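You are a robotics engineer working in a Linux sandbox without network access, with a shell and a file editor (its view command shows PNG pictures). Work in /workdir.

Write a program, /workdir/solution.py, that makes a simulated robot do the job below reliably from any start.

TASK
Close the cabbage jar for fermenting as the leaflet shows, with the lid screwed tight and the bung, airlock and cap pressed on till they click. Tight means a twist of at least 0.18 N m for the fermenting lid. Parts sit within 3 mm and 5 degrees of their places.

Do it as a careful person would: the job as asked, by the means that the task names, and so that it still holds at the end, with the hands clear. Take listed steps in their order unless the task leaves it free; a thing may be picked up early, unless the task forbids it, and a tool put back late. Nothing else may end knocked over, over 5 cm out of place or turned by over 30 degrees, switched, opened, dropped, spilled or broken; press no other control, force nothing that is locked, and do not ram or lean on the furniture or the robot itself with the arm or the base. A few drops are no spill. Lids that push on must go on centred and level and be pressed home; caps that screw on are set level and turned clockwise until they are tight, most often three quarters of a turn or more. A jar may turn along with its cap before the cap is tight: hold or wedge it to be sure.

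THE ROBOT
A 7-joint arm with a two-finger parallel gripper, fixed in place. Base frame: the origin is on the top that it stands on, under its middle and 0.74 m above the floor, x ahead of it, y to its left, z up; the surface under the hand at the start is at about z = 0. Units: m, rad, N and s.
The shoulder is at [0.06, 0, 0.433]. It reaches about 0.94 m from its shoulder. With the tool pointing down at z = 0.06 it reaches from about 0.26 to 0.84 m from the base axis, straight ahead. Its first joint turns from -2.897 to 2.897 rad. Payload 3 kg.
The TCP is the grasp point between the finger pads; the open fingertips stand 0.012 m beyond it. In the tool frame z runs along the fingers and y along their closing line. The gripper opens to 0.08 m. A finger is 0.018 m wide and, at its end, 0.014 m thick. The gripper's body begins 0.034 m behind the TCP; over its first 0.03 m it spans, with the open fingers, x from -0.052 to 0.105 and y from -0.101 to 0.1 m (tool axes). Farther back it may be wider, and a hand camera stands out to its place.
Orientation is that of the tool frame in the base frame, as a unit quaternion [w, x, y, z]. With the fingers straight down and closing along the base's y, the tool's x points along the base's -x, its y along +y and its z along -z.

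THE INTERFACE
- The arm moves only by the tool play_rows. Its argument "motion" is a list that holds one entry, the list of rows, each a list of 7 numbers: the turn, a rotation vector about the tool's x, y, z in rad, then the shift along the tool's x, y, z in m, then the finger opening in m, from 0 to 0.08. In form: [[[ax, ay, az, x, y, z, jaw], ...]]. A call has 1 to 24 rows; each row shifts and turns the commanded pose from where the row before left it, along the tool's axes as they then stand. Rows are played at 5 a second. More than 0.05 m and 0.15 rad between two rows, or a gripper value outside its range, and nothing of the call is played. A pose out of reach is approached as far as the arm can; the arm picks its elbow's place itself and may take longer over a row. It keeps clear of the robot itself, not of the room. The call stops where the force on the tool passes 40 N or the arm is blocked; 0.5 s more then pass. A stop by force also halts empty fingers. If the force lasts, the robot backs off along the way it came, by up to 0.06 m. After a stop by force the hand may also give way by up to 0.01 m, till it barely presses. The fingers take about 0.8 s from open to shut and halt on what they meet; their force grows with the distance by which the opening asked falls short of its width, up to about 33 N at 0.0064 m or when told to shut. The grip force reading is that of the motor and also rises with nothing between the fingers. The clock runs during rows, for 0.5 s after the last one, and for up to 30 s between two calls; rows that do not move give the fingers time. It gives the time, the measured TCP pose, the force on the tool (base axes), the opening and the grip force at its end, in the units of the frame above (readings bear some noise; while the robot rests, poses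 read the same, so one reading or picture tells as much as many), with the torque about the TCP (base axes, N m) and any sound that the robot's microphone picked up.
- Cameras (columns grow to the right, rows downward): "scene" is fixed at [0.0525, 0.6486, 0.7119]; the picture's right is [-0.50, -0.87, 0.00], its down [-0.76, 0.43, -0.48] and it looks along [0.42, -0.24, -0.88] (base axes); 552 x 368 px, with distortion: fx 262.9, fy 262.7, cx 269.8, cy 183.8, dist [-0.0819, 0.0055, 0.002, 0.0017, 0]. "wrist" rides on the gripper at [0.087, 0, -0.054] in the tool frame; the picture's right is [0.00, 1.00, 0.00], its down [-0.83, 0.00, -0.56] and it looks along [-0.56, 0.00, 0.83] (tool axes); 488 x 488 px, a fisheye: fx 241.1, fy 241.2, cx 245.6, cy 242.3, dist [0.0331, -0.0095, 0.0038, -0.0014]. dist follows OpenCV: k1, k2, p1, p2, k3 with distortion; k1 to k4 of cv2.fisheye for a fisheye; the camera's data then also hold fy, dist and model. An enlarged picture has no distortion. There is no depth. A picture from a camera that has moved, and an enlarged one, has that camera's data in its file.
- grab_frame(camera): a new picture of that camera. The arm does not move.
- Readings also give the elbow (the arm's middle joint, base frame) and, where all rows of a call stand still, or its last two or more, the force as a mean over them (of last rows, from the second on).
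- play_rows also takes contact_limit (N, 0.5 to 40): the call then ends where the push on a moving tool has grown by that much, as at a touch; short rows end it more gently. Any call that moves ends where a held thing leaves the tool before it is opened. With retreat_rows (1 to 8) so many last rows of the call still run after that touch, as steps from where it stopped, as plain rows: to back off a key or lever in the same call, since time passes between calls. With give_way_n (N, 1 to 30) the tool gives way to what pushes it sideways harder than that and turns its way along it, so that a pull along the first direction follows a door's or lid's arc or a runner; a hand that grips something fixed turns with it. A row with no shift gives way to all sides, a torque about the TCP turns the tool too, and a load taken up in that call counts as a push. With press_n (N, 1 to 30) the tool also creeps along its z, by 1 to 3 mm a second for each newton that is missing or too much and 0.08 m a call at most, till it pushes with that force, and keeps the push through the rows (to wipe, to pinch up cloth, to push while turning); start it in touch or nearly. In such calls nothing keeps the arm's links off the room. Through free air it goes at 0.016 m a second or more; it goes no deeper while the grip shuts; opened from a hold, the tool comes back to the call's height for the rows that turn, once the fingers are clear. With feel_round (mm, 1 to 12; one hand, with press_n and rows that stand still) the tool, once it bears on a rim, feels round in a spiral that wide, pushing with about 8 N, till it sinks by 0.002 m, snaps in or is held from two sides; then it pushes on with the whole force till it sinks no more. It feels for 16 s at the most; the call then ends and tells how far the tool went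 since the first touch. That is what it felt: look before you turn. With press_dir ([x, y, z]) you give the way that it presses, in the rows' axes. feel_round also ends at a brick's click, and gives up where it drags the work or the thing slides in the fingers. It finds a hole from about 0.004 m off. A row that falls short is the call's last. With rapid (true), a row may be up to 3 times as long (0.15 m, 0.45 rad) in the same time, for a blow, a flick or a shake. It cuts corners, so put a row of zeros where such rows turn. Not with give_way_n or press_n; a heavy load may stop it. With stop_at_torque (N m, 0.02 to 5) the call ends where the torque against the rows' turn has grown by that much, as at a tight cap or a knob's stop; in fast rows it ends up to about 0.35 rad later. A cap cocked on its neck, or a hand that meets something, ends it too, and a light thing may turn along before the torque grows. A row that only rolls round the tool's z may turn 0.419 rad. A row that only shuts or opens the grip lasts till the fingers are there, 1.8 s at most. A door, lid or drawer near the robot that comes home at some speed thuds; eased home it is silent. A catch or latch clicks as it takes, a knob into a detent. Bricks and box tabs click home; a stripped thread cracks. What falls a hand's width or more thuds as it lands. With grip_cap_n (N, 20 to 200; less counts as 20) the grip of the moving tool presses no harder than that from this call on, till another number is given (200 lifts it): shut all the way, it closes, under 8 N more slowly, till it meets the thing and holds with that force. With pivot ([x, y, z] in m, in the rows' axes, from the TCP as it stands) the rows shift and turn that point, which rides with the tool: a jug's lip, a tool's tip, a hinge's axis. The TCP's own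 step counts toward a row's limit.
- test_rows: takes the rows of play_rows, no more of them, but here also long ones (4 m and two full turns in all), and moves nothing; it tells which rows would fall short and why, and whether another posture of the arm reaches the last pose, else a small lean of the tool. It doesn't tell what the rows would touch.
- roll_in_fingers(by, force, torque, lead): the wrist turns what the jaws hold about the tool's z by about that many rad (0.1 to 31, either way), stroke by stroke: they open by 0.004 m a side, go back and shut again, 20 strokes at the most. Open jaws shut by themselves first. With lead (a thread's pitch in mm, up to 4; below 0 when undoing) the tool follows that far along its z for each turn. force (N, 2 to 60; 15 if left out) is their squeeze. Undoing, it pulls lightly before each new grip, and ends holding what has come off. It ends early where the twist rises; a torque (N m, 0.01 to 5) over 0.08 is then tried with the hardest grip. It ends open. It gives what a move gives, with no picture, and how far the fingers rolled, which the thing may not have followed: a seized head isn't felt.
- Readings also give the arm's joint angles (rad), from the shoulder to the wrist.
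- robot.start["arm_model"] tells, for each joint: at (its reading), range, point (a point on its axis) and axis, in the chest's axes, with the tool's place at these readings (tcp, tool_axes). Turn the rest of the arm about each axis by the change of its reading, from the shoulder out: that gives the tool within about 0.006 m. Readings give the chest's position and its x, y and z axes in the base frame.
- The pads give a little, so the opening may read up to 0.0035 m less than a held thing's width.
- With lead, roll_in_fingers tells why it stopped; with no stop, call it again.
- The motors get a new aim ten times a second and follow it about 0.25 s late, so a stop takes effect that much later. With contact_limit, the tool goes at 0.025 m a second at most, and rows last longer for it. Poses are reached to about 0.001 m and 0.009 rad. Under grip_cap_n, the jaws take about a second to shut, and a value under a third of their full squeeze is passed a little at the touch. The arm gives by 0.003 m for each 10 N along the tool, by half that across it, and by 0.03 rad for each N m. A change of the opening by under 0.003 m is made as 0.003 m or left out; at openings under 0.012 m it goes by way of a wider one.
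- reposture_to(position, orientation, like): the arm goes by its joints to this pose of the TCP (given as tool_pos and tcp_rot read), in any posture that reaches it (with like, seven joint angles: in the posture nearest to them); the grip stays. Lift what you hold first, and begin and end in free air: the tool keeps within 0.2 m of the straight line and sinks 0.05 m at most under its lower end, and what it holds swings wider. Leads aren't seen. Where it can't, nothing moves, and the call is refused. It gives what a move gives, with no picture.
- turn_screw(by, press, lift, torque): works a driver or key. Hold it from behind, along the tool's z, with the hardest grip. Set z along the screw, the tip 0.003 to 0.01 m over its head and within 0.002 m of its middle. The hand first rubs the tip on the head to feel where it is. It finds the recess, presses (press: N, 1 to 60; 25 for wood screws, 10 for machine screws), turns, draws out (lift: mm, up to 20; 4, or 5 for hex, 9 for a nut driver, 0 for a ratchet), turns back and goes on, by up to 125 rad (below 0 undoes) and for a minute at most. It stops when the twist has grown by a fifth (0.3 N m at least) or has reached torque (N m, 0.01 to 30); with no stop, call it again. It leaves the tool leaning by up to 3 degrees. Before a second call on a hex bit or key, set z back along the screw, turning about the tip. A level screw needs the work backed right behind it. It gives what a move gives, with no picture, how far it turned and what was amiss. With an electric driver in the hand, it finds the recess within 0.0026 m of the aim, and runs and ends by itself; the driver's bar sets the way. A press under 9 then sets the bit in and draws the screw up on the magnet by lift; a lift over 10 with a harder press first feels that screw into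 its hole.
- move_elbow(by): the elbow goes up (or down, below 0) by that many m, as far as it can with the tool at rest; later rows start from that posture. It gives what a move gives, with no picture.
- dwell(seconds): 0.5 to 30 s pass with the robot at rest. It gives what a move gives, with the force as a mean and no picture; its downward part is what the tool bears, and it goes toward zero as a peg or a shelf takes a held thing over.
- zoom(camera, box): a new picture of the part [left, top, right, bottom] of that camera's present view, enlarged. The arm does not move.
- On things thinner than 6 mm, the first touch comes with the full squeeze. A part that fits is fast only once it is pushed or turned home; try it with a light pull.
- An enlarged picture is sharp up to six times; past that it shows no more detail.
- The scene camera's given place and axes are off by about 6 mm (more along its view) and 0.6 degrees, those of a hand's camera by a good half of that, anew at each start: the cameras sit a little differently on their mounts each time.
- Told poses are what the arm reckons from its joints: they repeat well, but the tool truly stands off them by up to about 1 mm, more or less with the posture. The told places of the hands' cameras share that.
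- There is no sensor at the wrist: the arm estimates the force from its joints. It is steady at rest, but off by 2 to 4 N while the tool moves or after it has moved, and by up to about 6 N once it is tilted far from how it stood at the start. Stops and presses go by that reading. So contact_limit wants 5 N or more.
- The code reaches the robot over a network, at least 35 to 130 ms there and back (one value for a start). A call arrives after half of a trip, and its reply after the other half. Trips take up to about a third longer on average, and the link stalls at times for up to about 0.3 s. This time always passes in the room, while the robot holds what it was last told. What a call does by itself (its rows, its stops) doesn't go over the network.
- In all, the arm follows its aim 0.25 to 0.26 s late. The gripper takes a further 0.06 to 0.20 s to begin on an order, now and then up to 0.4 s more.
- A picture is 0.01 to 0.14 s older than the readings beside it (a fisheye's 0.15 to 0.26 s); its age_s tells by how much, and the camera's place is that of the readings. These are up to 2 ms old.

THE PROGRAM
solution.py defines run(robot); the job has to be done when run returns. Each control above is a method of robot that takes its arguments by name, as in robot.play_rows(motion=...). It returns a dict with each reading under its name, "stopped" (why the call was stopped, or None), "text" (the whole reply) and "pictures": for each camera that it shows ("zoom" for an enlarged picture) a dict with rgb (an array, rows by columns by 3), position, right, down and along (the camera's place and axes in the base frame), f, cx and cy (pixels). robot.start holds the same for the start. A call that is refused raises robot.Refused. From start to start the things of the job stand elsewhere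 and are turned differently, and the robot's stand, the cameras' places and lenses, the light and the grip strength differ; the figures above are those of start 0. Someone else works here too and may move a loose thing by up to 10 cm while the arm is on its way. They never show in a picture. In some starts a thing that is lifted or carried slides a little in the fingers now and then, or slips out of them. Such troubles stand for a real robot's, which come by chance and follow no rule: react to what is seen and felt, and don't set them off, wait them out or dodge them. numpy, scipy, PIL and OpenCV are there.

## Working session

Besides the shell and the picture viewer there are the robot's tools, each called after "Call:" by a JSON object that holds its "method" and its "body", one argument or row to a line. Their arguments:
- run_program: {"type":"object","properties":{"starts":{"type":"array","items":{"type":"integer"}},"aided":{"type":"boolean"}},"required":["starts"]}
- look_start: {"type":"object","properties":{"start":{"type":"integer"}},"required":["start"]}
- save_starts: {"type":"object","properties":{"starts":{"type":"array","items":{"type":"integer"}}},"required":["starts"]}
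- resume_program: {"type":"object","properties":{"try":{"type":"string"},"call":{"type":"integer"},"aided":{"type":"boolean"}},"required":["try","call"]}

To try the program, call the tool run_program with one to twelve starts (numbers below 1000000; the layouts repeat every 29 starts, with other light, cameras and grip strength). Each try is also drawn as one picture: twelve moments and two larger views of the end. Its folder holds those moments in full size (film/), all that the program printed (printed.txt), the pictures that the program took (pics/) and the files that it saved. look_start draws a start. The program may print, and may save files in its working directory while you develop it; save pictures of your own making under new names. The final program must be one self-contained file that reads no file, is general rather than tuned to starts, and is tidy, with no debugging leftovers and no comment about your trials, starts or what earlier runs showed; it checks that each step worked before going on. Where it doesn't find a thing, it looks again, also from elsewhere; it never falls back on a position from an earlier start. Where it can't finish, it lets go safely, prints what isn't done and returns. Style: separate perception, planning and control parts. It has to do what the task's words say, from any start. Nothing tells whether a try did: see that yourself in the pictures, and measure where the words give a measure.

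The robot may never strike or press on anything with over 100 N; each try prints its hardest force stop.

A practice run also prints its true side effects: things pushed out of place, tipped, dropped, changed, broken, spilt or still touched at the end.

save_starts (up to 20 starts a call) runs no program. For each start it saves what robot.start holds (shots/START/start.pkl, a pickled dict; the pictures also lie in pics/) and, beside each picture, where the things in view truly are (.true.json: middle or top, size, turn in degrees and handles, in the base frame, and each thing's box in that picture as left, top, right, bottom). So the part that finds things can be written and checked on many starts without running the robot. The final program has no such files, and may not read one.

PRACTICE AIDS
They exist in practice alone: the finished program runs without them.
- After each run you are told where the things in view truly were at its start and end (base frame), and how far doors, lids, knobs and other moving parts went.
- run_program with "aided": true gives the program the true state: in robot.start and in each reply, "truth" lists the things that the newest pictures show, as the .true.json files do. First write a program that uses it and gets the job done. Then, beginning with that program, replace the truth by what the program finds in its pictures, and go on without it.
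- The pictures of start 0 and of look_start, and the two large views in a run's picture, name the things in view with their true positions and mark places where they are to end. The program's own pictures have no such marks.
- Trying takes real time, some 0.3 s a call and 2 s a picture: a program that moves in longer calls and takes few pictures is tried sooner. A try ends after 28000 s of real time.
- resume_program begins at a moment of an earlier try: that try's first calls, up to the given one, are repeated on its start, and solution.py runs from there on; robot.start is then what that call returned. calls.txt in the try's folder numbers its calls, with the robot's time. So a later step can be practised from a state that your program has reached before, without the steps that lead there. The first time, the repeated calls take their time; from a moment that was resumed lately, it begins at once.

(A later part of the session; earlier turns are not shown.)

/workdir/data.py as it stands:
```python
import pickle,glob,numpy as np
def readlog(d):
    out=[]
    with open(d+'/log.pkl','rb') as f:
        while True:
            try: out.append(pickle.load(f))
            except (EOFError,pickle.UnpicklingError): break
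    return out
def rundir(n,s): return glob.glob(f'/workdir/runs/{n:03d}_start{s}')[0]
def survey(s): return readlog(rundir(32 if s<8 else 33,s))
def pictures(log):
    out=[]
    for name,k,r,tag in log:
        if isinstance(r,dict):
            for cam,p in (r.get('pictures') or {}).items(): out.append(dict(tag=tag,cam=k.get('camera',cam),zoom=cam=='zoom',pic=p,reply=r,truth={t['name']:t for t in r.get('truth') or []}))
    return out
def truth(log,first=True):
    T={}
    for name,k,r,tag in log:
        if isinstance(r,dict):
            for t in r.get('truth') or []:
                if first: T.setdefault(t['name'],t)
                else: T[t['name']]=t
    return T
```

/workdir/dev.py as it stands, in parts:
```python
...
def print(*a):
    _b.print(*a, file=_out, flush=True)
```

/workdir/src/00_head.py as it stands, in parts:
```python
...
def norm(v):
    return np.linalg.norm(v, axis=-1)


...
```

```bash
cd /workdir && cat src/21_find.py
```

```text
def best(fits, least):
    """The fit with the highest score, if that is at least the given one."""
    return max((fit for fit in fits if fit.score >= least), key=lambda fit: fit.score, default=None)


def find_holder(view):
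    """The jar's holder, sought around every patch of shredded cabbage."""
    fits = []
    for place, _ in blobs(view, KRAUT, 0.08, 0.008, wood_around=0):
        for yaw in np.arange(4) * np.pi / 8:
            guess = Pose(flat(place), turn(Z * yaw))
            fits.append(match([view], HOLDER, guess, on_table(0.012, 0.15), screens=GLASS.at(guess)))
    return best([fit for fit in fits if fit.share > 0.25], 0.42)


def sighting(view, shape, guess, spread, **options):
    """A shape's outline, the pixels where the view shows it, and their weights; or None."""
    fit = match([view], shape, guess, spread, **options)
    if fit.edges < 0.5:
        return None
    outline = Outline(view, shape, fit.pose, options.get("screens", ()))
    offset, contrast = view.find_edges(outline.pixels, outline.normals, 2)
    return outline, outline.pixels + offset[:, None] * outline.normals, np.clip(contrast / 8, 0, 1)


def calibrate(holder, holder_views, open_hand_views):
    """Fits the hand camera's mounting error and the holder's pose together, to the holder from
    different sides and to the finger pads. Returns the holder's pose, or None if they disagree."""
    far = [sighting(view, HOLDER, holder, (0.006, 0.006, 0.004, 0.015, 0.015, 0.03), screens=GLASS.at(holder))
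           for view in holder_views]
    near = [sighting(view.unscreened(), OPEN_PADS, view.tool, (0.003, 0.003, 0.005, 0.01, 0.01, 0.01), axes=view.told.R)
            for view in open_hand_views]
    far, near = list(filter(None, far)), list(filter(None, near))
    if len(far) < 2 or not near:
        return None
    spread = np.r_[0.003, 0.003, 0.005, [0.006] * 3, 0.02, 0.02, 0.001, 0.1]

    def holder_at(state):
        return holder.turned(Z * state[9]) + state[6:9]

    def misses(state, sightings):
        return np.concatenate([
            ((outline.view.project(pose @ outline.points, state[:6]) - seen) * outline.normals).sum(1) * weight
            for outline, seen, weight in sightings
            for pose in [holder_at(state) if sightings is far else outline.view.tool]])

    state = least_squares(lambda s: np.r_[misses(s * spread, far), misses(s * spread, near), 0.5 * s],
                          np.zeros(10), loss="soft_l1", f_scale=0.5).x * spread
    note("calibrated", len(far), len(near), [np.median(abs(misses(state, group))) for group in (far, near)])
    if max(np.median(abs(misses(state, group))) for group in (far, near)) > 0.8:
        return None
    holder_views[0].camera.error = state[:6]
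    return holder_at(state)


def is_round(lean):
    """Whether a part at this lean looks the same from all sides."""
    return np.sin(lean) < 0.3


def seeker(view, part, pose, spread, screens):
    """A matcher for a part that has slid on the table by about spread."""
    yaw_spread = 0 if is_round(pose.lean) else min(0.3, 60 * spread)
    return Matcher([view], part.shape, pose, on_table(spread, yaw_spread), pivot=part.middle(pose), screens=screens)


def follow(view, part, pose, spread, screens=()):
    """Finds a part on the table again, within about spread of where it was."""
    return seeker(view, part, pose, spread, screens).search().refine().result()


def fit_rests(view, part, spot, rests, screens, yaw=0.0):
    """Fits of a part near a spot, for each of the given ways of resting there."""
    fits = []
    for lean, _ in rests:
        yaws = (0.0,) if is_round(lean) else yaw + np.arange(8) * np.pi / 4
        seekers = [seeker(view, part, part.resting(spot, lean, angle), 0.2 * part.radius + 0.004, screens).search()
                   for angle in yaws]
        fits += [matcher.refine().result() for matcher in sorted(seekers, key=lambda matcher: -matcher.merit)[:3]]
    return fits


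def rated(view, part, pose, screens):
    """How well a part fits at a pose, allowing for small errors in the camera's place."""
    slack = (0.001, 0.001, 0.001, 0.015, 0.015, 0.015)
    fit = Matcher([view], part.shape, pose, slack, pivot=part.middle(pose), screens=screens).refine().result()
    return replace(fit, pose=pose)


def find_part(view, part, rests, screens, level):
    """Every place where the view seems to show the part: on the table, or on a top at a higher level."""
    area = 0.0022 if part is AIRLOCK else np.pi * (part.radius ** 2 - 0.6 * part.offset ** 2)
    rise = min(part.height / 2, 0.017)
    fits = [best(fit_rests(view, part, place - Z * rise, rests, screens, yaw), 0.45)
            for place, yaw in blobs(view, part.shape.colour, level + rise, area, wood_around=0.0 if level else 0.3)
            if view.shows(place, screens) and (not level or distance(screens, place - Z * (rise + 0.001)) < 0)]
    return [fit for fit in fits if fit and fit.share > 0.4]


def find_block(view):
    """The drying block, sought around every small dark spot that could be one of its holes."""
    fits = []
    for place, _ in blobs(view, SHADOW, 0.022, 0.00015):
        for yaw in np.arange(16) * np.pi / 8:
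            guess = Pose(flat(place) + 0.035 * heading(yaw), turn(Z * yaw))
            fits.append(Matcher([view], BLOCK, guess, on_table(0.001, 0.12), pivot=place).search())
    fits = sorted(fits, key=lambda matcher: -matcher.merit)[:3]
    fits = [matcher.refine().result() for matcher in fits]
    return next((fit.pose for fit in fits if fit.share > 0.6 and fit.edges > 0.9), None)


class TableTop:
    """A plan of the places where some view showed bare wood."""

    CELL, HALF = 0.01, 110

    def __init__(self):
        ticks = np.arange(-self.HALF, self.HALF + 1) * self.CELL
        self.cells = np.stack([*np.meshgrid(ticks, ticks), np.zeros((len(ticks),) * 2)], -1)
        self.wood = np.zeros(self.cells.shape[:2], np.float32)

    def add(self, view):
        self.wood = np.maximum(self.wood, sample(view.likeness(WOOD, 1), view.project(self.cells)))

    def _read(self, plan, points):
        return sample(plan, points[..., :2] / self.CELL + self.HALF)

    def bare(self, points):
        return self._read(self.wood, points)

    def room(self, points):
        """The distance from each point to the nearest place that was not seen bare."""
        return self._read(np.float32(ndimage.distance_transform_edt(self.wood > 0.4) * self.CELL), points)

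    def edge(self, place, way):
        """A pose on the edge of the table that lies roughly this way from a place; x points outwards."""
        cells, marks = self.cells[self.wood > 0.5] - place, np.arange(0, 0.4, self.CELL)
        yaws = bearing(way) + np.linspace(-0.6, 0.6, 61)
        counts = np.array([np.histogram(cells @ heading(yaw), marks)[0] for yaw in yaws], float)
        drops = ndimage.correlate1d(counts, (1, 1, 1, -1, -1, -1), mode="nearest")
        i, j = np.unravel_index(drops.argmax(), drops.shape)
        return Pose(place + marks[j] * heading(yaws[i]), turn(Z * yaws[i]))

    def doubt_reader(self):
        """A function that gives 1 for low points over wide patches that were not seen bare."""
        covered = ndimage.binary_opening(self.wood < 0.4, np.ones((8, 8)))
        plan = ndimage.binary_dilation(covered, iterations=3).astype(np.float32)
        return lambda points: self._read(plan, points) * (points[..., 2] < 0.16)


def find_leaflet(views, table):
    """The leaflet: paper colour on its face, no wood under it, and wood around its foot."""
    across, up = np.meshgrid(np.linspace(-0.19, 0.19, 7), np.linspace(0.05, 0.95, 4))
    face = np.stack([across, 0.0965 * (up - 1), 0.265 * up], -1).reshape(-1, 3)
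    ends = [(side * 0.23, y, 0) for side in (-1, 1) for y in (-0.08, -0.04, 0, 0.04)]
    apron = np.r_[[(x, -0.115, 0) for x in across[0]], ends]

    def score(states):
        axes = turn(states[:, 2:] * Z).transpose(0, 2, 1)
        on_face, around = (points @ axes + flat(states)[:, None] for points in (face, apron))
        paper, count = 0, 8
        for view in views:
            pixels = view.project(on_face)
            paper = paper + sample(view.likeness(LEAFLET.colour, 2) - view.likeness(WOOD, 2), pixels).sum(1)
            count = count + view.contains(pixels).sum(1)
        return 0.5 * paper / count + table.bare(around).mean(1) - table.bare(flat(on_face)).mean(1)

    random = np.random.default_rng(0)
    states = random.uniform((-0.9, -0.9, -np.pi), (0.9, 0.9, np.pi), (150000, 3))
    foot, front = flat(states), 0.13 * heading(states[:, 2] - np.pi / 2)
    states = states[(table.bare(foot + front) > 0.5) & (table.bare(foot + 0.5 * front) < 0.5)]
    for step in 0.03 * 0.6 ** np.arange(6):
        if not len(states):
            return None
        states = states[np.argsort(-score(states))[:20]]
        states = np.r_[states, np.repeat(states, 40, 0) + random.normal(size=(40 * len(states), 3)) * (step, step, 4 * step)]
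    state = states[score(states).argmax()]
    guess = Pose(flat(state), turn(Z * state[2]))
    fits = [match([view], LEAFLET, guess, on_table(0.008, 0.03)) for view in views]
    fit = best([fit for fit in fits if fit.share > 0.4], 0.35)
    return fit.pose if fit else guess if score(state[None])[0] > 0.7 else None


def locate(views, part, rests, screens, levels, mistakes):
    """The pose where the views best agree that the part rests, or None. Earlier mistakes count against a pose."""
    def same(a, b):
        return norm(a.p - b.p) < 0.02 and abs(a.lean - b.lean) < 0.1

    places = []
    fits = [fit for view in views for level in levels for fit in find_part(view, part, rests, screens, level)]
    for fit in sorted(fits, key=lambda fit: fit.pixel):
        if not any(same(fit.pose, other.pose) for other in places):
            places.append(fit)
    for fit in places:
        seen = [fit] + [follow(view, part, fit.pose, 0.006, screens) for view in views
                        if view.shows(part.middle(fit.pose), screens)]
        fit.edges, fit.colour = np.average([(other.edges, other.colour) for other in seen], 0,
                                           [other.share / other.pixel for other in seen])
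        fit.edges -= 0.2 * sum(same(fit.pose, mistake) for mistake in mistakes)
    fit = best(places, 0.48)
    note("located", part.name, fit, fit and fit.pose, len(places))
    return fit and fit.pose


def find_in_hand(view, part, hold, squashed=False, play=0.0005):
    """The tool's pose in the frame of the part between its fingers, or None if the part is gone.
    A squashed part looks smaller, which must not be taken for distance."""
    tool, sway = view.tool, 0.04 if part.offset else 0.01
    spread = (0.0002 if squashed else 0.003, play, 0.003, sway, 0.08, sway)
    fit = match([view], part.shape, tool @ hold.inverse(), spread, axes=tool.R, pivot=tool.p)
    note("in hand", part.name, fit, "shift", (tool.local(fit.pose.p) - hold.inverse().p) * 1000, "turn", np.degrees(turn_vector(tool.R.T @ fit.pose.R @ hold.R)))
    return fit.pose.inverse() @ tool if fit.edges > 0.45 else None


def find_on_jar(views, part, seat):
    """The pose of a part at or somewhat above its seat, from views from different sides."""
    spread = (0.0012, 0.0012, 0.0012, 0.02, 0.02, 0)
    fit = match(views, part.shape, seat, spread)
    note("on jar", part.name, fit, seat.inverse() @ fit.pose)
    if fit.score < 0.6:
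        rises = np.arange(0.006, part.mouth - part.seat + 0.006, 0.006)
        fit = best([match(views, part.shape, seat + Z * rise, (0.0036, 0.0036, 0.0036, sway, sway, 0))
                    for rise in rises for sway in (0.06, 0.25)], fit.score + 0.08) or fit
        note("on jar, wider", part.name, fit, seat.inverse() @ fit.pose)
    return fit.pose if fit.edges > 0.4 and fit.colour > 0.15 else None


class World:
    """What is known about the things on the table."""

    def __init__(self):
        self.holder = self.neck = self.leaflet = self.block = self.wall = None
        self.loose, self.last_seen = {}, {}
        self.fitted = {}
        self.mistakes = {part: [] for part in PARTS}  # poses at which a part was thought to be, in vain
        self.table = TableTop()

    def fixtures(self):
        placed = ((LEAFLET, self.leaflet), (BLOCK, self.block), (HOLDER, self.holder), (WALL, self.wall))
        return STAND + [solid for shape, pose in placed if pose for solid in shape.at(pose)]

    def jar(self):
        stack = [solid for part, pose in self.fitted.items() for solid in part.shape.at(pose)]
        return GLASS.at(self.holder) + stack if self.holder else []

    def obstacles(self, but=None):
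        return self.fixtures() + [solid for part, pose in self.loose.items() if part is not but
                                  for solid in part.shape.at(pose)]

    def screens(self):
        return self.fixtures() + self.jar()

    def levels(self):
        """The heights of the tops that a falling part can land on."""
        lid = [LID.seat + solid.pose.p[2] + solid.half[2] for solid in LID.shape.solids[::2]]
        return [0.0, 0.022, 0.03, 0.1] + lid * (LID in self.fitted)

    def forget(self, part):
        self.mistakes[part].append(self.loose.pop(part))

    def seat(self, part):
        """Where the part belongs: upright, on the axis of the part that carries it."""
        below = self.fitted.get(part.base)
        place = below @ (Z * part.base.height) if below else self.neck.p
        return Pose(place).at_height(part.seat)

    def see_neck(self, views):
        """Measures the jar's own axis; the jar has some play in its holder."""
        guess = Pose(flat(self.holder.p))
        fit = match(views, NECK, guess, (0.001, 0.001, 0.0005, 0, 0, 0))
        note("neck", fit, guess.inverse() @ fit.pose)
        self.neck = fit.pose if fit.edges > 0.35 else self.neck or guess

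    def centred(self, part):
        """Whether a part on the jar stands upright on its axis, at most its play too high."""
        pose, seat = self.fitted[part], self.seat(part)
        return norm(flat(pose.p - seat.p)) < part.slack and pose.lean < 0.06 and pose.p[2] - seat.p[2] < part.play

    def seated(self, part):
        return self.centred(part) and self.fitted[part].p[2] < part.seat + 0.0025

    def study(self, views, wanted):
        """Takes in wide views: drops what is no longer in its place, and seeks what is missing.
        Returns whether any part turned out to be elsewhere."""
        before = dict(self.loose)
        for view in views:
            self.table.add(view)
            self._verify(view)
        self.leaflet = self.leaflet or find_leaflet(views, self.table)
        if self.leaflet:
            place, across = self.leaflet.p, self.leaflet.R[:, 1]
            self.wall = self.table.edge(place, across * np.sign(across @ (place - self.holder.p)))
        for view in views:
            self.block = self.block or find_block(view)
        for part in wanted:
            rests, levels = (part.rests, self.levels()) if part in self.last_seen else (part.rests[:1], [0.0])
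            pose = self.loose.get(part) or locate(views, part, rests, self.screens(), levels, self.mistakes[part])
            if pose:
                self.loose[part] = self.last_seen[part] = pose
        return before != self.loose

    def _verify(self, view):
        for part, pose in list(self.loose.items()):
            screens = self.obstacles(but=part) + self.jar()
            if view.pixel_size(pose.p) < 0.0026 and Outline(view, part.shape, pose, screens).share > 0.8:
                fit = follow(view, part, pose, 0.003, screens)
                if fit.score < 0.35:
                    note("gone", part.name, fit)
                    self.forget(part)

    def look_again(self, view, part):
        """The exact pose of a loose part from a close view, or None if it is no longer there."""
        pose, screens = self.loose[part], self.screens()
        same = follow(view, part, pose, 0.005, screens)
        others = fit_rests(view, part, part.spot(same.pose), part.rests, screens)
        same, *others = (rated(view, part, fit.pose, screens) for fit in [same] + others)
        note("close look", part.name, same, *["%.1f" % fit.pose.lean + _fmt(fit) for fit in others if fit.score > 0.5])
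        fit = best(others, same.score + 0.03) or same
        if fit.edges < 0.6:
            return self.forget(part)
        self.loose[part] = fit.pose
        return fit.pose
```

View /workdir/runs/063_start2/film.png

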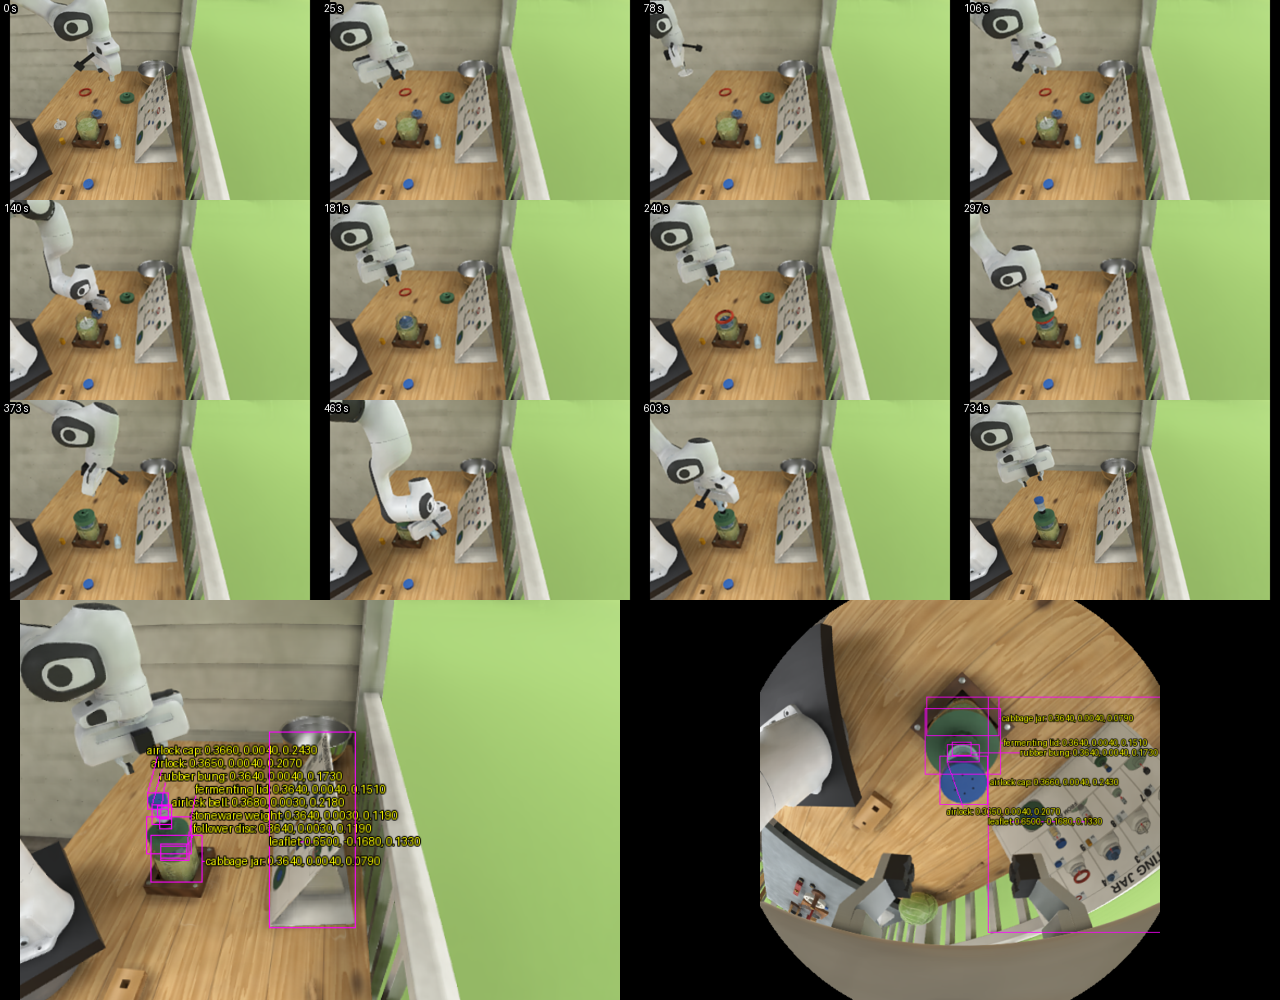

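```bash
cd /workdir && ls runs/063_start2 | head -30; sed -n 160,170p runs/063_start2/calls.txt | cut -c1-200; cat ev.py | head -40; cat dev.py | head -80
```

```text
calls.txt
ckpt_airlock.pkl
ckpt_airlock.pkl.meta
ckpt_bell.pkl
ckpt_bell.pkl.meta
ckpt_bung.pkl
ckpt_bung.pkl.meta
ckpt_cap.pkl
ckpt_cap.pkl.meta
ckpt_disc.pkl
ckpt_disc.pkl.meta
ckpt_lid.pkl
ckpt_lid.pkl.meta
ckpt_seal.pkl
ckpt_seal.pkl.meta
ckpt_weight.pkl
ckpt_weight.pkl.meta
dev.txt
film
film.png
log.pkl
pics
printed.txt
solution.py
160 270.2 s play_rows
161 271.6 s play_rows
162 272.7 s dwell
163 272.8 s zoom
164 274.1 s play_rows
165 275.8 s play_rows
166 276.7 s play_rows
167 278.2 s play_rows
168 279.7 s play_rows
169 282.1 s play_rows
170 286.5 s reposture_to
# ev.py RUN... : third-party moves and slips in aided runs
import sys,glob,numpy as np
from data import *
for run in sys.argv[1:]:
  for d in sorted(glob.glob('runs/%03d_start*'%int(run))):
    try: log=readlog(d)
    except Exception as e: continue
    last={}; prev=None
    for i,(n,k,r,tag) in enumerate(log):
        if not(isinstance(r,dict) and r.get('truth') and 'tool_pos' in r): continue
        for t in r['truth']:
            nm=t['name']; c=np.array(t['centre'])
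            if nm in last:
                c0,t0,h0=last[nm]
                held0=np.linalg.norm(c0-h0)<0.06; held=np.linalg.norm(c-r['tool_pos'])<0.06
                if not held0 and not held and np.linalg.norm(c-c0)>0.01: print(d[5:],i,'MOVED',nm,np.round(c0*1000),np.round(c*1000),'tilt',t0,t.get('tilt'),'hand',np.round(np.array(r['tool_pos'])*1000),tag[:25])
                if 'left the tool' in (r.get('stopped') or '') and held0: print(d[5:],i,'SLIP ',nm,np.round(c0*1000),np.round(c*1000),'tilt',t0,t.get('tilt'),'hand',np.round(np.array(r['tool_pos'])*1000),n)
            last[nm]=(c,t.get('tilt'),np.array(r['tool_pos']))


# ---- development logging (not part of the final program)
import pickle as _pickle, time as _time
class Logged:
    def __init__(s, robot):
        s._r = robot; s.start = robot.start; s.Refused = robot.Refused; s.log = [('start', {}, robot.start, '')]; s.T = {}; s.tag = ''; s.n = 0
        s._upd(robot.start); s._f = open('log.pkl', 'wb'); _pickle.dump(s.log[0], s._f)
    def _upd(s, r):
        for t in r.get('truth') or []: s.T[t['name']] = t
    def __getattr__(s, name):
        fn = getattr(s._r, name)
        def call(**k):
            s.n += 1
            try: r = fn(**k)
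            except s.Refused as e:
                _pickle.dump((name, k, 'REFUSED ' + str(e), s.tag), s._f); s._f.flush(); raise
            s._upd(r); _pickle.dump((name, k, r, s.tag), s._f); s._f.flush()
            return r
        return call
_out = open('dev.txt', 'w')
import builtins as _b
def print(*a):
    _b.print(*a, file=_out, flush=True)
```

```bash
cd /workdir && cat src/40_arm.py; cat src/10_things.py
```

```text
# ======================================================================================
# Control
# ======================================================================================

class Arm:
    """The robot's motion calls, in terms of poses. Every move starts from the measured pose."""

    GIVE = 0.0003  # of the arm along the tool, for each newton

    def __init__(self, robot):
        self.robot, self.reading = robot, robot.start
        self.jaw = 0.08          # the opening that the rows ask for
        self.clicked = False     # a snap was heard, and no pop after it
        self.slipped = False     # since the last grip, the robot has told of a thing leaving the fingers
        self.at_rest = True
        self.lag = np.zeros(3)   # how far the last short move ended from its goal
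        self.trim = Pose()       # from the reading to the pose that the latest picture gave

    @property
    def _told(self):
        quaternion = np.roll(self.reading["tcp_rot"], -1)
        return Pose(self.reading["tool_pos"], Rotation.from_quat(quaternion).as_matrix())

    @property
    def pose(self):
        return self._told @ self.trim

    def align(self, pose):
        """Takes a better value for the present pose."""
        self.trim = self._told.inverse() @ pose

    @property
    def joints(self):
        return np.array(self.reading["joint angles"])

    @property
    def opening(self):
        return self.reading["opening"]

    @property
    def pull(self):
        """The downward force on the tool."""
        return -self.reading["wrist_force"][2]

    def _read(self, reply, watch_load=True):
        self.reading, self.at_rest, self.lag = reply, False, np.zeros(3)
        for sound in re.findall("snap|click|pop", str(reply.get("heard"))):
            self.clicked = sound != "pop"
        if watch_load and "left the tool" in (reply["stopped"] or ""):
            self.slipped = True
            raise Trouble("it slipped out of the fingers")
        return reply["stopped"]

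    def _row(self, start, end):
        return [*turn_vector(start.R.T @ end.R).tolist(), *start.local(end.p).tolist(), float(self.jaw)]

    def _rows_through(self, poses):
        return [self._row(*pair) for pair in zip([self.pose] + poses, poses)]

    def _rows(self, goal, step):
        start = self.pose + -self.lag / 2
        shift, angle = start.gap(goal)
        shares = np.linspace(0, 1, 2 + int(max(shift / step, angle / 0.14)))
        poses = [start.towards(goal, share) for share in shares]
        return [self._row(*pair) for pair in zip(poses, poses[1:])]

    def _still(self, count):
        return [self._row(Pose(), Pose())] * count

    def _play(self, rows, **options):
        """Plays rows; returns why they were stopped, if they were."""
        for first in range(0, len(rows), 24):
            stopped = self._read(self.robot.play_rows(motion=[rows[first:first + 24]], **options))
            if stopped:
                return stopped
        return None

    def rest(self):
        if not self.at_rest:
            self._read(self.robot.dwell(seconds=0.5))
            self.at_rest = True

    def can_follow(self, poses):
        text = self.robot.test_rows(motion=[self._rows_through(poses)])["text"]
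        if "every row is in reach" not in text: note("test_rows", text)
        return "every row is in reach" in text

    def jump(self, pose, posture):
        """Goes by the joints, through free air. Returns False if the robot finds no way."""
        try:
            stopped = self._read(self.robot.reposture_to(
                position=pose.p.tolist(), like=posture.tolist(),
                orientation=np.roll(Rotation.from_matrix(pose.R).as_quat(), 1).tolist()))
        except self.robot.Refused as e:
            note("refused", pose.p, str(e))
            return False
        if stopped:
            raise Trouble(f"the arm stopped on its way ({stopped})")
        return True

    def move(self, goal, step=0.03):
        short = self.pose.gap(goal)[0] < 0.005
        stopped = self._play(self._rows(goal, step))
        if stopped or self.pose.gap(goal)[0] > 0.01:
            raise Trouble(f"the hand did not get where it was sent ({stopped or 'out of reach'})")
        self.lag = (self.pose.p - goal.p) * short

    def settle(self, goal):
        """Moves, and corrects what a press or the friction of the joints leaves over."""
        for _ in range(6):
            self.move(goal)
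            if self.pose.gap(goal)[0] < 0.0005:
                return

    def feel(self, goal, limit, step=0.01):
        """Moves slowly until the goal or a touch. Returns whether it was stopped."""
        return bool(self._play(self._rows(goal, step), contact_limit=limit))

    def grip(self, opening):
        """Opens or shuts the fingers. A soft thing that gives in the grip is not a slip."""
        self.jaw, self.slipped = opening, False
        for _ in range(2):
            if not self._read(self.robot.play_rows(motion=[self._still(1)]), watch_load=False):
                return

    def _downward(self, force):
        return {"press_n": force, "press_dir": (-self.pose.R[2]).tolist()}

    def press(self, force, **options):
        self._play(self._still(8), **self._downward(force), **options)

    def ease_off(self):
        """Takes back the depth by which the arm's aim lies under the tool after a press."""
        self._play([self._row(self.pose, self.pose + Z * max(0.0, -self.pull) * self.GIVE)])

    def twist(self, poses, press, torque):
        """Goes through poses while pressing down. Returns whether the torque stopped it."""
        return bool(self._play(self._rows_through(poses), stop_at_torque=torque, **self._downward(press)))

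    def sweep(self, poses):
        if self._play(self._rows_through(poses)):
            raise Trouble("the hand touched something as it turned")


class Eyes:
    """Takes pictures and wraps them as views."""

    def __init__(self, robot, arm):
        self.robot, self.arm = robot, arm
        self.cameras = {"wrist": Camera(), "scene": Camera()}
        self.first = {name: self._wide_view(name, robot.start["pictures"][name]) for name in self.cameras}

    def _view(self, name, picture):
        body = HAND_BODY[:2] if name == "wrist" else HAND_BODY
        hand = [solid.moved(self.arm.pose) for solid in body + fingers(self.arm.opening)]
        view = View(picture, self.cameras[name], hand)
        if name == "wrist":
            self.arm.align(view.tool)
        return view

    def _wide_view(self, name, picture):
        view = self._view(name, picture)
        view.learn_wood()
        return view

    def wide(self, name="wrist"):
        self.arm.rest()
        return self._wide_view(name, self.robot.grab_frame(camera=name)["pictures"][name])

    def close(self, point, radius):
        """An enlarged view from the hand of everything within radius of a point."""
        self.arm.rest()
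        lens = copy.copy(self.first["wrist"])
        lens.told = self.arm.pose @ CAMERA
        half = np.clip(radius / lens.pixel_size(point), lens.size[0] / 12, lens.size[0] / 3)
        middle = np.clip(lens.project(point), half, lens.size - half)
        box = np.r_[middle - half, middle + half].round().astype(int).tolist()
        return self._view("wrist", self.robot.zoom(camera="wrist", box=box)["pictures"]["zoom"])


class Box:
    def __init__(self, low, high, pose=None):
        low, high = np.array(low, float), np.array(high, float)
        self.half = (high - low) / 2
        self.pose = (pose or Pose()) @ Pose((high + low) / 2)

    def moved(self, pose):
        return Box(-self.half, self.half, pose @ self.pose)

    def distance(self, points):
        excess = abs(self.pose.local(points)) - self.half
        return norm(np.maximum(excess, 0)) + np.minimum(excess.max(-1), 0)

    def hides(self, points, eye):
        """Whether the way from each point to the eye passes through this solid's box."""
        start = self.pose.local(points)
        way = self.pose.local(eye) - start + 1e-12
        a, b = (-self.half - start) / way, (self.half - start) / way
        return np.maximum(np.minimum(a, b).max(-1), 0) < np.minimum(np.maximum(a, b).min(-1), 1)

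    def skin(self, spacing):
        """Points all over the surface."""
        ticks = [np.linspace(-h, h, int(np.ceil(2 * h / spacing)) + 1) for h in self.half]
        points = np.stack(np.meshgrid(*ticks), -1).reshape(-1, 3)
        return self.pose @ points[(abs(points) >= self.half - 1e-9).any(1)]


class Tube(Box):
    """A cylinder along z, solid or with a bore."""

    def __init__(self, bottom, top, radius, bore=0.0, pose=None):
        super().__init__((-radius, -radius, bottom), (radius, radius, top), pose)
        self.radius, self.bore = radius, bore

    def moved(self, pose):
        return Tube(-self.half[2], self.half[2], self.radius, self.bore, pose @ self.pose)

    def distance(self, points):
        local = self.pose.local(points)
        r = norm(local[..., :2])
        across = np.maximum(r - self.radius, self.bore - r if self.bore else -np.inf)
        along = abs(local[..., 2]) - self.half[2]
        return (np.hypot(np.maximum(across, 0), np.maximum(along, 0))
                + np.minimum(np.maximum(across, along), 0))

    def skin(self, spacing):
        count = max(6, int(np.ceil(2 * np.pi * self.radius / spacing)))
        ring = np.concatenate([radius * heading(np.arange(count) * 2 * np.pi / count)
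                               for radius in {self.radius, self.bore} - {0}])
        heights = np.linspace(-1, 1, int(np.ceil(2 * self.half[2] / spacing)) + 1) * self.half[2]
        return self.pose @ np.concatenate([ring + z * Z for z in heights])


def distance(solids, points):
    nearest = np.full(np.shape(points)[:-1], np.inf)
    for solid in solids:
        nearest = np.minimum(nearest, solid.distance(points))
    return nearest


def circle(radius, z, centre=(0, 0)):
    """Points and tangents of a level circle, given in mm."""
    angles = np.linspace(0, 2 * np.pi, int(np.clip(2.5 * radius, 24, 72)), endpoint=False)
    return mm(*centre, z) + mm(radius) * heading(angles), heading(angles + np.pi / 2)


def segment(start, end, count):
    """Points and tangents along a straight edge, given in mm; its very ends are left out."""
    start, end = mm(start, end)
    points = start + np.linspace(0.08, 0.92, count)[:, None] * (end - start)
    return points, np.tile(unit(end - start), (count, 1))


def polygon(*corners, count):
    return [segment(a, b, count) for a, b in zip(corners, corners[1:] + corners[:1])]


def rectangle(half_x, half_y, z, x=0.0, count=16):
    return polygon(*[(x + i * half_x, j * half_y, z)
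                     for i, j in ((1, 1), (-1, 1), (-1, -1), (1, -1))], count=count)


@dataclass(eq=False)
class Shape:
    """A rigid thing: its solids, the lines that show on it, and its colour.

    The colour is a range for log(R/G), log(B/G) and log(G), each less the table top's value.
    """
    solids: list
    lines: list
    colour: tuple = None

    def at(self, pose):
        return [solid.moved(pose) for solid in self.solids]

    @property
    def size(self):
        return max(norm(points).max() for points, _ in self.lines)


def turned_shape(sections, rims, colour):
    """A round thing from sections (bottom, top, radius, bore) and rims (radius, z), in mm."""
    return Shape([Tube(*mm(*section)) for section in sections],
                 [circle(*rim) for rim in rims], colour)


WOOD = ((-0.10, 0.10), (-0.20, 0.16), (-1.0, 0.7))
KRAUT = ((-0.42, -0.15), (-0.15, 0.22), (-0.4, 0.8))
SHADOW = ((-0.3, 0.5), (-0.4, 0.6), (-4.0, -0.85))

HOLDER = Shape(
    [Box(mm(-70, -70, 0), mm(70, 70, 30))],
    rectangle(70.2, 70.2, 30.3)
    + [circle(5.4, 31.5, centre) for centre in itertools.product((-59.4, 59.4), repeat=2)],
    ((-0.12, 0.35), (0.05, 0.5), (-2.2, -0.45)))
GLASS = Shape([Box(mm(-47, -47, 10), mm(47, 47, 118)), Tube(*mm(118, 148, 43, 36.5))], [])
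NECK = turned_shape([(140, 148, 39.6, 36.7)], [(39.6, 148), (36.7, 148)], None)
BLOCK = Shape(
    [Box(mm(-65, -30, 0), mm(65, 30, 22))],
    rectangle(65, 30, 22) + rectangle(7.5, 7.5, 22, -35, 5) + rectangle(5, 5, 22, 35, 5))
LEAFLET = Shape(
    [Box(mm(-210, 0, 0), mm(210, 2, 282), Pose(R=turn(Z * side)) @ Pose(mm(0, -96.5, 0), turn(-X * 0.349)))
     for side in (0, np.pi)],
    polygon((-210, -96.5, 0), (210, -96.5, 0), (210, 0, 265), (-210, 0, 265), count=24),
    ((-0.30, -0.10), (0.18, 0.48), (-0.9, 0.7)))
WALL = Shape([Box((0, -2, 0), (0.5, 2, 2))], [])


@dataclass(eq=False)
class Part:
    """A part of the kit. Its frame sits in the middle of its foot, z along its axis."""
    name: str
    shape: Shape
    seat: float            # height of its foot in the closed jar
    mouth: float           # height of its foot where it first meets what it goes on
    grip: float            # how far above its foot the TCP takes it
    floor: float           # the fingertips stay higher above its foot than this
    width: float           # what the fingers close on
    squeeze: float         # opening asked for while it is held
    offset: float = 0.0    # from its axis to the place where it is gripped
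    play: float = 0.003    # before it is made fast, it may stand this high above its seat
    slack: float = 0.002   # and this far off its axis
    drop: float = 0.0      # it is let go this far above its seat
    ease: float = 0.012    # and the fingers then open by this much
    base: "Part" = None    # the part that it is centred on, if that is not the jar itself
    slant: float = 0.0     # the hand's best tilt while it puts the part on
    twist: tuple = (0.0,)  # how far clockwise the hand should be free to turn it there, best first
    rests: tuple = ((0.0, 0.2),)  # leans at which it rests on the table, best first, each with
    #                               how far from that lean it may be let go

    @property
    def radius(self):
        return max(solid.radius for solid in self.shape.solids)

    @property
    def height(self):
        return max(solid.pose.p[2] + solid.half[2] for solid in self.shape.solids)

    def middle(self, pose):
        return pose @ (Z * self.height / 2)

    def foot_height(self, lean):
        """How high its foot is when it touches the table at this lean."""
        return np.max([solid.radius * np.sin(lean) - (solid.pose.p[2] + end * solid.half[2]) * np.cos(lean)
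                       for solid in self.shape.solids for end in (-1, 1)], 0)

    def resting(self, spot, lean, yaw=0.0):
        """Its pose with its middle over a spot on a level top, leaning towards yaw."""
        axes = turn(Z * yaw) @ turn(Y * lean)
        return Pose(spot - flat(axes[:, 2]) * self.height / 2 + Z * self.foot_height(lean), axes)

    def spot(self, pose):
        """The spot that it rests over."""
        return flat(self.middle(pose)) + Z * (pose.p[2] - self.foot_height(pose.lean))


ON_SIDE, ON_HEAD = np.pi / 2, np.pi

DISC = Part("follower disc", turned_shape(
    [(0, 4, 34), (4, 47, 6), (47, 49, 4)], [(34, 0), (34, 4), (4, 49)],
    ((-0.29, -0.13), (0.24, 0.48), (-0.3, 0.9))),
    *mm(95, 148, 41, 28, 12, 0), slack=0.0015, ease=0.009, rests=((0.0, 1.0), (2.149, 0.3)))
WEIGHT = Part("weight", turned_shape(
    [(0, 20, 32, 7), (20, 40, 14, 7)], [(32, 0), (32, 20), (14, 40), (7, 40)],
    ((-0.72, -0.28), (0.46, 0.80), (-1.3, 0.3))),
    *mm(99, 148, 42, 29, 28, 0), slack=0.0015, drop=0.001, ease=0.004,
    rests=((0.0, 0.5), (ON_SIDE, 0.2), (2.304, 0.2), (ON_HEAD, 0.2)))
SEAL = Part("rim seal", turned_shape(
    [(0, 11, 43, 34)], [(43, 0), (43, 11), (34, 0), (34, 11), (36.7, 0), (39.8, 0)],
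    ((0.25, 1.4), (-0.35, 0.35), (-1.8, 0.3))),
    *mm(140, 148, 16, 3, 9, 0, 38.5), rests=((0.0, 1.44), (ON_HEAD, 0.2)))
LID = Part("lid", turned_shape(
    [(0, 24.1, 47.5), (24.1, 40.8, 21.8, 7.9), (40.8, 42, 21, 9.3)],
    [(47.5, 0), (47.5, 24.1), (7.9, 40.8)],
    ((-1.0, -0.42), (-0.05, 0.40), (-1.5, 0.3))),
    *mm(130, 151, 40.5, 27, 44, 0), play=0.0105, twist=tuple(np.radians((300, 210, 150, 90, 60))))
BUNG = Part("bung", turned_shape(
    [(0, 9.2, 7.4), (9.2, 20, 12.5, 4.7), (20, 21.2, 12.5, 6)],
    [(7, 0), (12.5, 9.2), (12.5, 21.2), (4.7, 20)],
    ((-0.45, 0.02), (0.08, 0.75), (-4.0, -0.7))),
    *mm(162.6, 172, 25, 12, 25, 21.5), base=LID, twist=(-1.8, -0.9),
    rests=((0.0, 0.3), (1.065, 0.25), (ON_SIDE, 0.3), (ON_HEAD, 0.2)))
AIRLOCK = Part("airlock", turned_shape(
    [(0, 17, 4.25), (17, 20, 8), (20, 23, 11), (23, 26, 14), (26, 79, 17)],
    [(3.3, 0), (8, 17), (17, 26), (17.1, 51), (17.1, 52.1), (17, 79), (14.8, 79)],
    ((-0.48, -0.22), (0.30, 0.62), (-0.35, 0.9))),
    *mm(167, 184, 59, 30, 34, 28), base=BUNG, slant=-0.8, rests=((ON_SIDE, 0.2), (ON_HEAD, 0.2)))
BELL = Part("bell", turned_shape(
    [(0, 30.7, 11.5)], [(10.3, 0), (11.5, 0), (11.5, 28.4), (11.1, 30.7)],
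    ((-0.08, 0.4), (-3.5, -0.25), (-1.5, 0.8))),
    *mm(202, 246, 34, 20, 23, 17), slack=0.003, drop=0.024, base=AIRLOCK,
    rests=((0.0, 0.35), (ON_SIDE, 0.5), (ON_HEAD, 0.2)))
CAP = Part("cap", turned_shape(
    [(0, 14.7, 20)], [(18.5, 0), (20, 0), (20, 11.5), (19.6, 14.7)],
    ((-1.3, -0.38), (0.74, 1.5), (-1.5, 0.4))),
    *mm(235, 246, 15, 2, 40, 33), base=AIRLOCK, rests=((0.0, 0.8), (ON_SIDE, 0.2), (ON_HEAD, 0.2)))
PARTS = (DISC, WEIGHT, SEAL, LID, BUNG, AIRLOCK, BELL, CAP)

PEDESTAL = [Box(mm(-95, -90, 100), mm(130, 90, 240)), Tube(*mm(100, 480, 75), pose=Pose(mm(60, 0, 0)))]
STAND = PEDESTAL + [Box(mm(-195, -125, 75), mm(143, 220, 100)), Tube(*mm(100, 900, 30), pose=Pose(mm(-150, 170, 0)))]
WRIST = 0.21  # behind the TCP
CAMERA = Pose(mm(86.6, 0, -53.9), turn(-Y * 0.5972) @ turn(Z * np.pi / 2))
OPEN_PADS = Shape(
    [Box(mm(-8.2, y, -5.9), mm(9.3, y + 9.2, 9)) for y in (40, -49.2)],
    [segment(np.multiply(a, (1, side, 1)), np.multiply(b, (1, side, 1)), 8) for side in (1, -1)
     for a, b in (((9.3, 42, 9), (9.3, 47.5, 9)), ((9.3, 49.2, 8), (9.3, 49.2, -5)),
                  ((9.3, 42, -5.9), (9.3, 47.5, -5.9)), ((-8.2, 41.5, -5.9), (-8.2, 47.5, -5.9)),
                  ((7, 48, -5.9), (-8, 48, -5.9)))],
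    ((-0.5, 0.3), (-0.4, 0.7), (-4.0, -0.6)))
HAND_BODY = [Box(mm(-32, -101, -100), mm(32, 101, -34)),
             Box(mm(-52, -22, -100), mm(-20, 22, -45)),
             Box(mm(30, -12, -112), mm(80, 12, -66)),
             Box(mm(68, -22, -92), mm(116, 22, -40)),
             Box(mm(-24, -92, -142), mm(24, 92, -100)),
             Tube(*mm(-160, -100, 46))]


def fingers(opening):
    """The two fingers, in the tool frame; they widen towards the hand."""
    steps = ((-9, 12, 0, 14, 9), (-18, -9, 2, 22, 10), (-34, -18, 6, 33, 11))
    return [Box(mm(-half, inner, bottom), mm(half, outer, top),
                Pose(side * Y * opening / 2, turn(Z * np.pi * (side < 0))))
            for side in (1, -1) for bottom, top, inner, outer, half in steps]
```

```bash
cd /workdir && cat > t40.py <<'E'
import glob,numpy as np,collections
from data import *
seen={}
for d in sorted(glob.glob('runs/0[3-9]*_start*')):
    s=int(d.split('start')[1])
    if s%29 in seen and len(seen[s%29])>14: continue
    try: log=readlog(d)
    except Exception: continue
    T=seen.setdefault(s%29,{})
    for n,k,r,tag in log[:60]:
        if isinstance(r,dict):
            for t in r.get('truth') or []: T.setdefault(t['name'],t)
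parts=['follower disc','stoneware weight','rim seal','airlock bell','fermenting lid','rubber bung','airlock','airlock cap']
names=collections.defaultdict(list)
for s,T in sorted(seen.items()):
    for nm,t in T.items():
        if nm in parts or 'centre' not in t: continue
        c=np.array(t['centre'])
        dist=sorted((round(np.linalg.norm((np.array(T[p]['centre'])-c)[:2])*1000),p) for p in parts if p in T)
        names[nm].append((s,np.round(c*1000).astype(int).tolist(),np.round(np.array(t.get('size',[0]))*1000).astype(int).tolist(),dist[:1]))
for nm,l in names.items():
    print(nm,len(l))
    if nm in('cabbage jar','leaflet'):continue
    for e in l[:15]: print('   ',e)
E
python t40.py
python - <<'E'
from data import *
log=readlog('runs/063_start2')
for i,(n,k,r,tag) in enumerate(log):
    if isinstance(r,dict) and r.get('stopped'): print(i,n,r['stopped'][:150],r['wrist_force'],tag[:30])
log=readlog('runs/063_start11')
for i,(n,k,r,tag) in enumerate(log):
    if isinstance(r,dict) and r.get('stopped'): print(i,n,r['stopped'][:150],r['wrist_force'],tag[:30])
E
```

```text
cabbage jar 15
leaflet 15
drying block 15
    (0, [240, 130, 11], [130, 60, 22], [(201, 'rubber bung')])
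    (1, [191, -7, 11], [130, 60, 22], [(93, 'airlock bell')])
    (2, [120, -219, 11], [130, 60, 22], [(119, 'airlock cap')])
    (3, [262, -78, 11], [130, 60, 22], [(120, 'airlock cap')])
    (4, [240, -70, 11], [130, 60, 22], [(150, 'airlock')])
    (5, [-113, -156, 11], [130, 60, 22], [(92, 'rubber bung')])
    (6, [156, -184, 11], [130, 60, 22], [(170, 'airlock cap')])
    (7, [191, -78, 11], [130, 60, 22], [(105, 'airlock cap')])
    (8, [262, -7, 11], [130, 60, 22], [(108, 'airlock')])
    (9, [191, -148, 11], [130, 60, 22], [(155, 'airlock')])
    (10, [240, -170, 11], [130, 60, 22], [(118, 'rubber bung')])
    (11, [180, -90, 11], [130, 60, 22], [(150, 'airlock cap')])
    (12, [191, -7, 11], [130, 60, 22], [(124, 'airlock bell')])
    (13, [30, -240, 11], [130, 60, 22], [(156, 'airlock cap')])
    (14, [262, -78, 11], [130, 60, 22], [(109, 'airlock')])
kraut spoon 11
    (0, [630, 60, 8], [299, 48, 16], [(294, 'airlock cap')])
    (1, [417, -332, 8], [299, 48, 16], [(349, 'airlock cap')])
    (3, [488, -403, 8], [299, 48, 16], [(280, 'airlock cap')])
    (4, [630, -140, 8], [299, 48, 16], [(226, 'airlock cap')])
    (7, [417, -403, 8], [299, 48, 16], [(300, 'airlock cap')])
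    (8, [488, -332, 8], [299, 48, 16], [(404, 'rubber bung')])
    (9, [417, -474, 8], [299, 48, 16], [(242, 'airlock')])
    (11, [110, -480, 8], [299, 48, 16], [(386, 'airlock cap')])
    (12, [417, -332, 8], [299, 48, 16], [(278, 'airlock bell')])
    (13, [-40, -630, 8], [299, 48, 16], [(272, 'airlock cap')])
    (14, [488, -403, 8], [299, 48, 16], [(303, 'airlock cap')])
green cabbage 15
    (0, [590, -120, 68], [155, 147, 137], [(414, 'airlock cap')])
    (1, [262, -431, 68], [155, 147, 137], [(461, 'airlock cap')])
    (2, [191, -643, 68], [155, 147, 137], [(423, 'airlock cap')])
    (3, [332, -502, 68], [155, 147, 137], [(314, 'airlock cap')])
    (4, [590, -320, 68], [155, 147, 137], [(253, 'airlock cap')])
    (5, [-537, -226, 68], [155, 147, 137], [(338, 'rubber bung')])
    (6, [226, -608, 68], [155, 147, 137], [(306, 'airlock cap')])
    (7, [262, -502, 68], [155, 147, 137], [(325, 'airlock cap')])
    (8, [332, -431, 68], [155, 147, 137], [(504, 'rubber bung')])
    (9, [262, -573, 68], [155, 147, 137], [(296, 'airlock')])
    (10, [590, -420, 68], [155, 147, 137], [(459, 'rubber bung')])
    (11, [-70, -440, 68], [155, 147, 137], [(481, 'airlock cap')])
    (12, [262, -431, 68], [155, 147, 137], [(308, 'airlock bell')])
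    (13, [-220, -590, 68], [155, 147, 137], [(275, 'airlock cap')])
    (14, [332, -502, 68], [155, 147, 137], [(382, 'airlock cap')])
kraut mixing bowl 3
    (4, [560, 790, 63], [260, 256, 125], [(295, 'rim seal')])
    (8, [1096, 375, 63], [260, 256, 125], [(341, 'rim seal')])
    (13, [890, -560, 63], [260, 256, 125], [(318, 'fermenting lid')])
52 play_rows stopped in row 8: the force on the tool changed by as much as was asked; the commanded pose now lies on the row's line, as far along as the tool got [-0.2, -0.4, 0.6] at mouth [-0.8 0.28 54.98]
122 play_rows stopped in row 5: the force on the tool changed by as much as was asked; the commanded pose now lies on the row's line, as far along as the tool got [-0.2, 0.7, -1.7] at mouth [-0.21 -0.08 10.85]
123 play_rows stopped in row 4: the force on the tool changed by as much as was asked; the commanded pose now lies on the row's line, as far along as the tool got [-0.7, 0.7, -1.1] lowered [0.19 0.02 8.35]
132 play_rows stopped in row 5: the force on the tool changed by as much as was asked; the commanded pose now lies on the row's line, as far along as the tool got [0.5, 1.7, 1.0] at mouth [-0.46 0.11 10.61]
181 play_rows stopped in row 17: the force on the tool changed by as much as was asked; the commanded pose now lies on the row's line, as far along as the tool got [1.0, -1.9, -1.7] at mouth [-0.25 -0.45 23.56]
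193 play_rows stopped in row 15: the force on the tool passed its limit at 44 N (the readings are from after the stop); the commanded pose is now the measured one [-1.0, -3.6, -0.6] twist 2.353
194 play_rows stopped in row 13: the force on the tool passed its limit at 40 N (the readings are from after the stop); the commanded pose is now the measured one [-2.4, -3.0, 3.8] twist 1.347
195 play_rows stopped in row 9: the torque grew by the amount asked; the commanded pose is now the measured one [1.6, 0.7, -0.4] twist 0.4261
216 play_rows stopped in row 1: the held thing left the tool; the commanded pose is now the measured one [-0.7, -0.1, 0.2] correction 0.001368
309 play_rows stopped in row 6: the force on the tool changed by as much as was asked; the commanded pose now lies on the row's line, as far along as the tool got [-0.7, 0.9, 0.1] route [cost 0.43 goal [511. 24
338 play_rows stopped in row 20: the force on the tool changed by as much as was asked; the commanded pose now lies on the row's line, as far along as the tool got [-3.4, 1.0, -1.7] at mouth [-0.18 0.17 19.4]
423 play_rows stopped in row 14: the force on the tool changed by as much as was asked; the commanded pose now lies on the row's line, as far along as the tool got [-1.5, 0.7, 0.2] at mouth [-0.02 0.05 13.29]
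41 reposture_to the held thing left the tool; the commanded pose is now the measured one [-0.1, 0.8, 1.7] route [cost 0.66 goal [427. 20
187 play_rows stopped in row 17: the force on the tool changed by as much as was asked; the commanded pose now lies on the row's line, as far along as the tool got [-0.9, 0.5, 2.2] at mouth [0.1 -0.81 23.5]
202 play_rows stopped in row 23: the torque grew by the amount asked; the commanded pose is now the measured one [-0.4, -0.9, 2.9] twist 2.349
203 play_rows stopped in row 3: the torque grew by the amount asked; the commanded pose is now the measured one [-0.6, 2.5, 1.4] twist 2.115
244 play_rows stopped in row 1: the force on the tool passed its limit at 40 N (the readings are from after the stop); the commanded pose is now the measured one [-2.1, 0.2, 2.4] pressed 30
```

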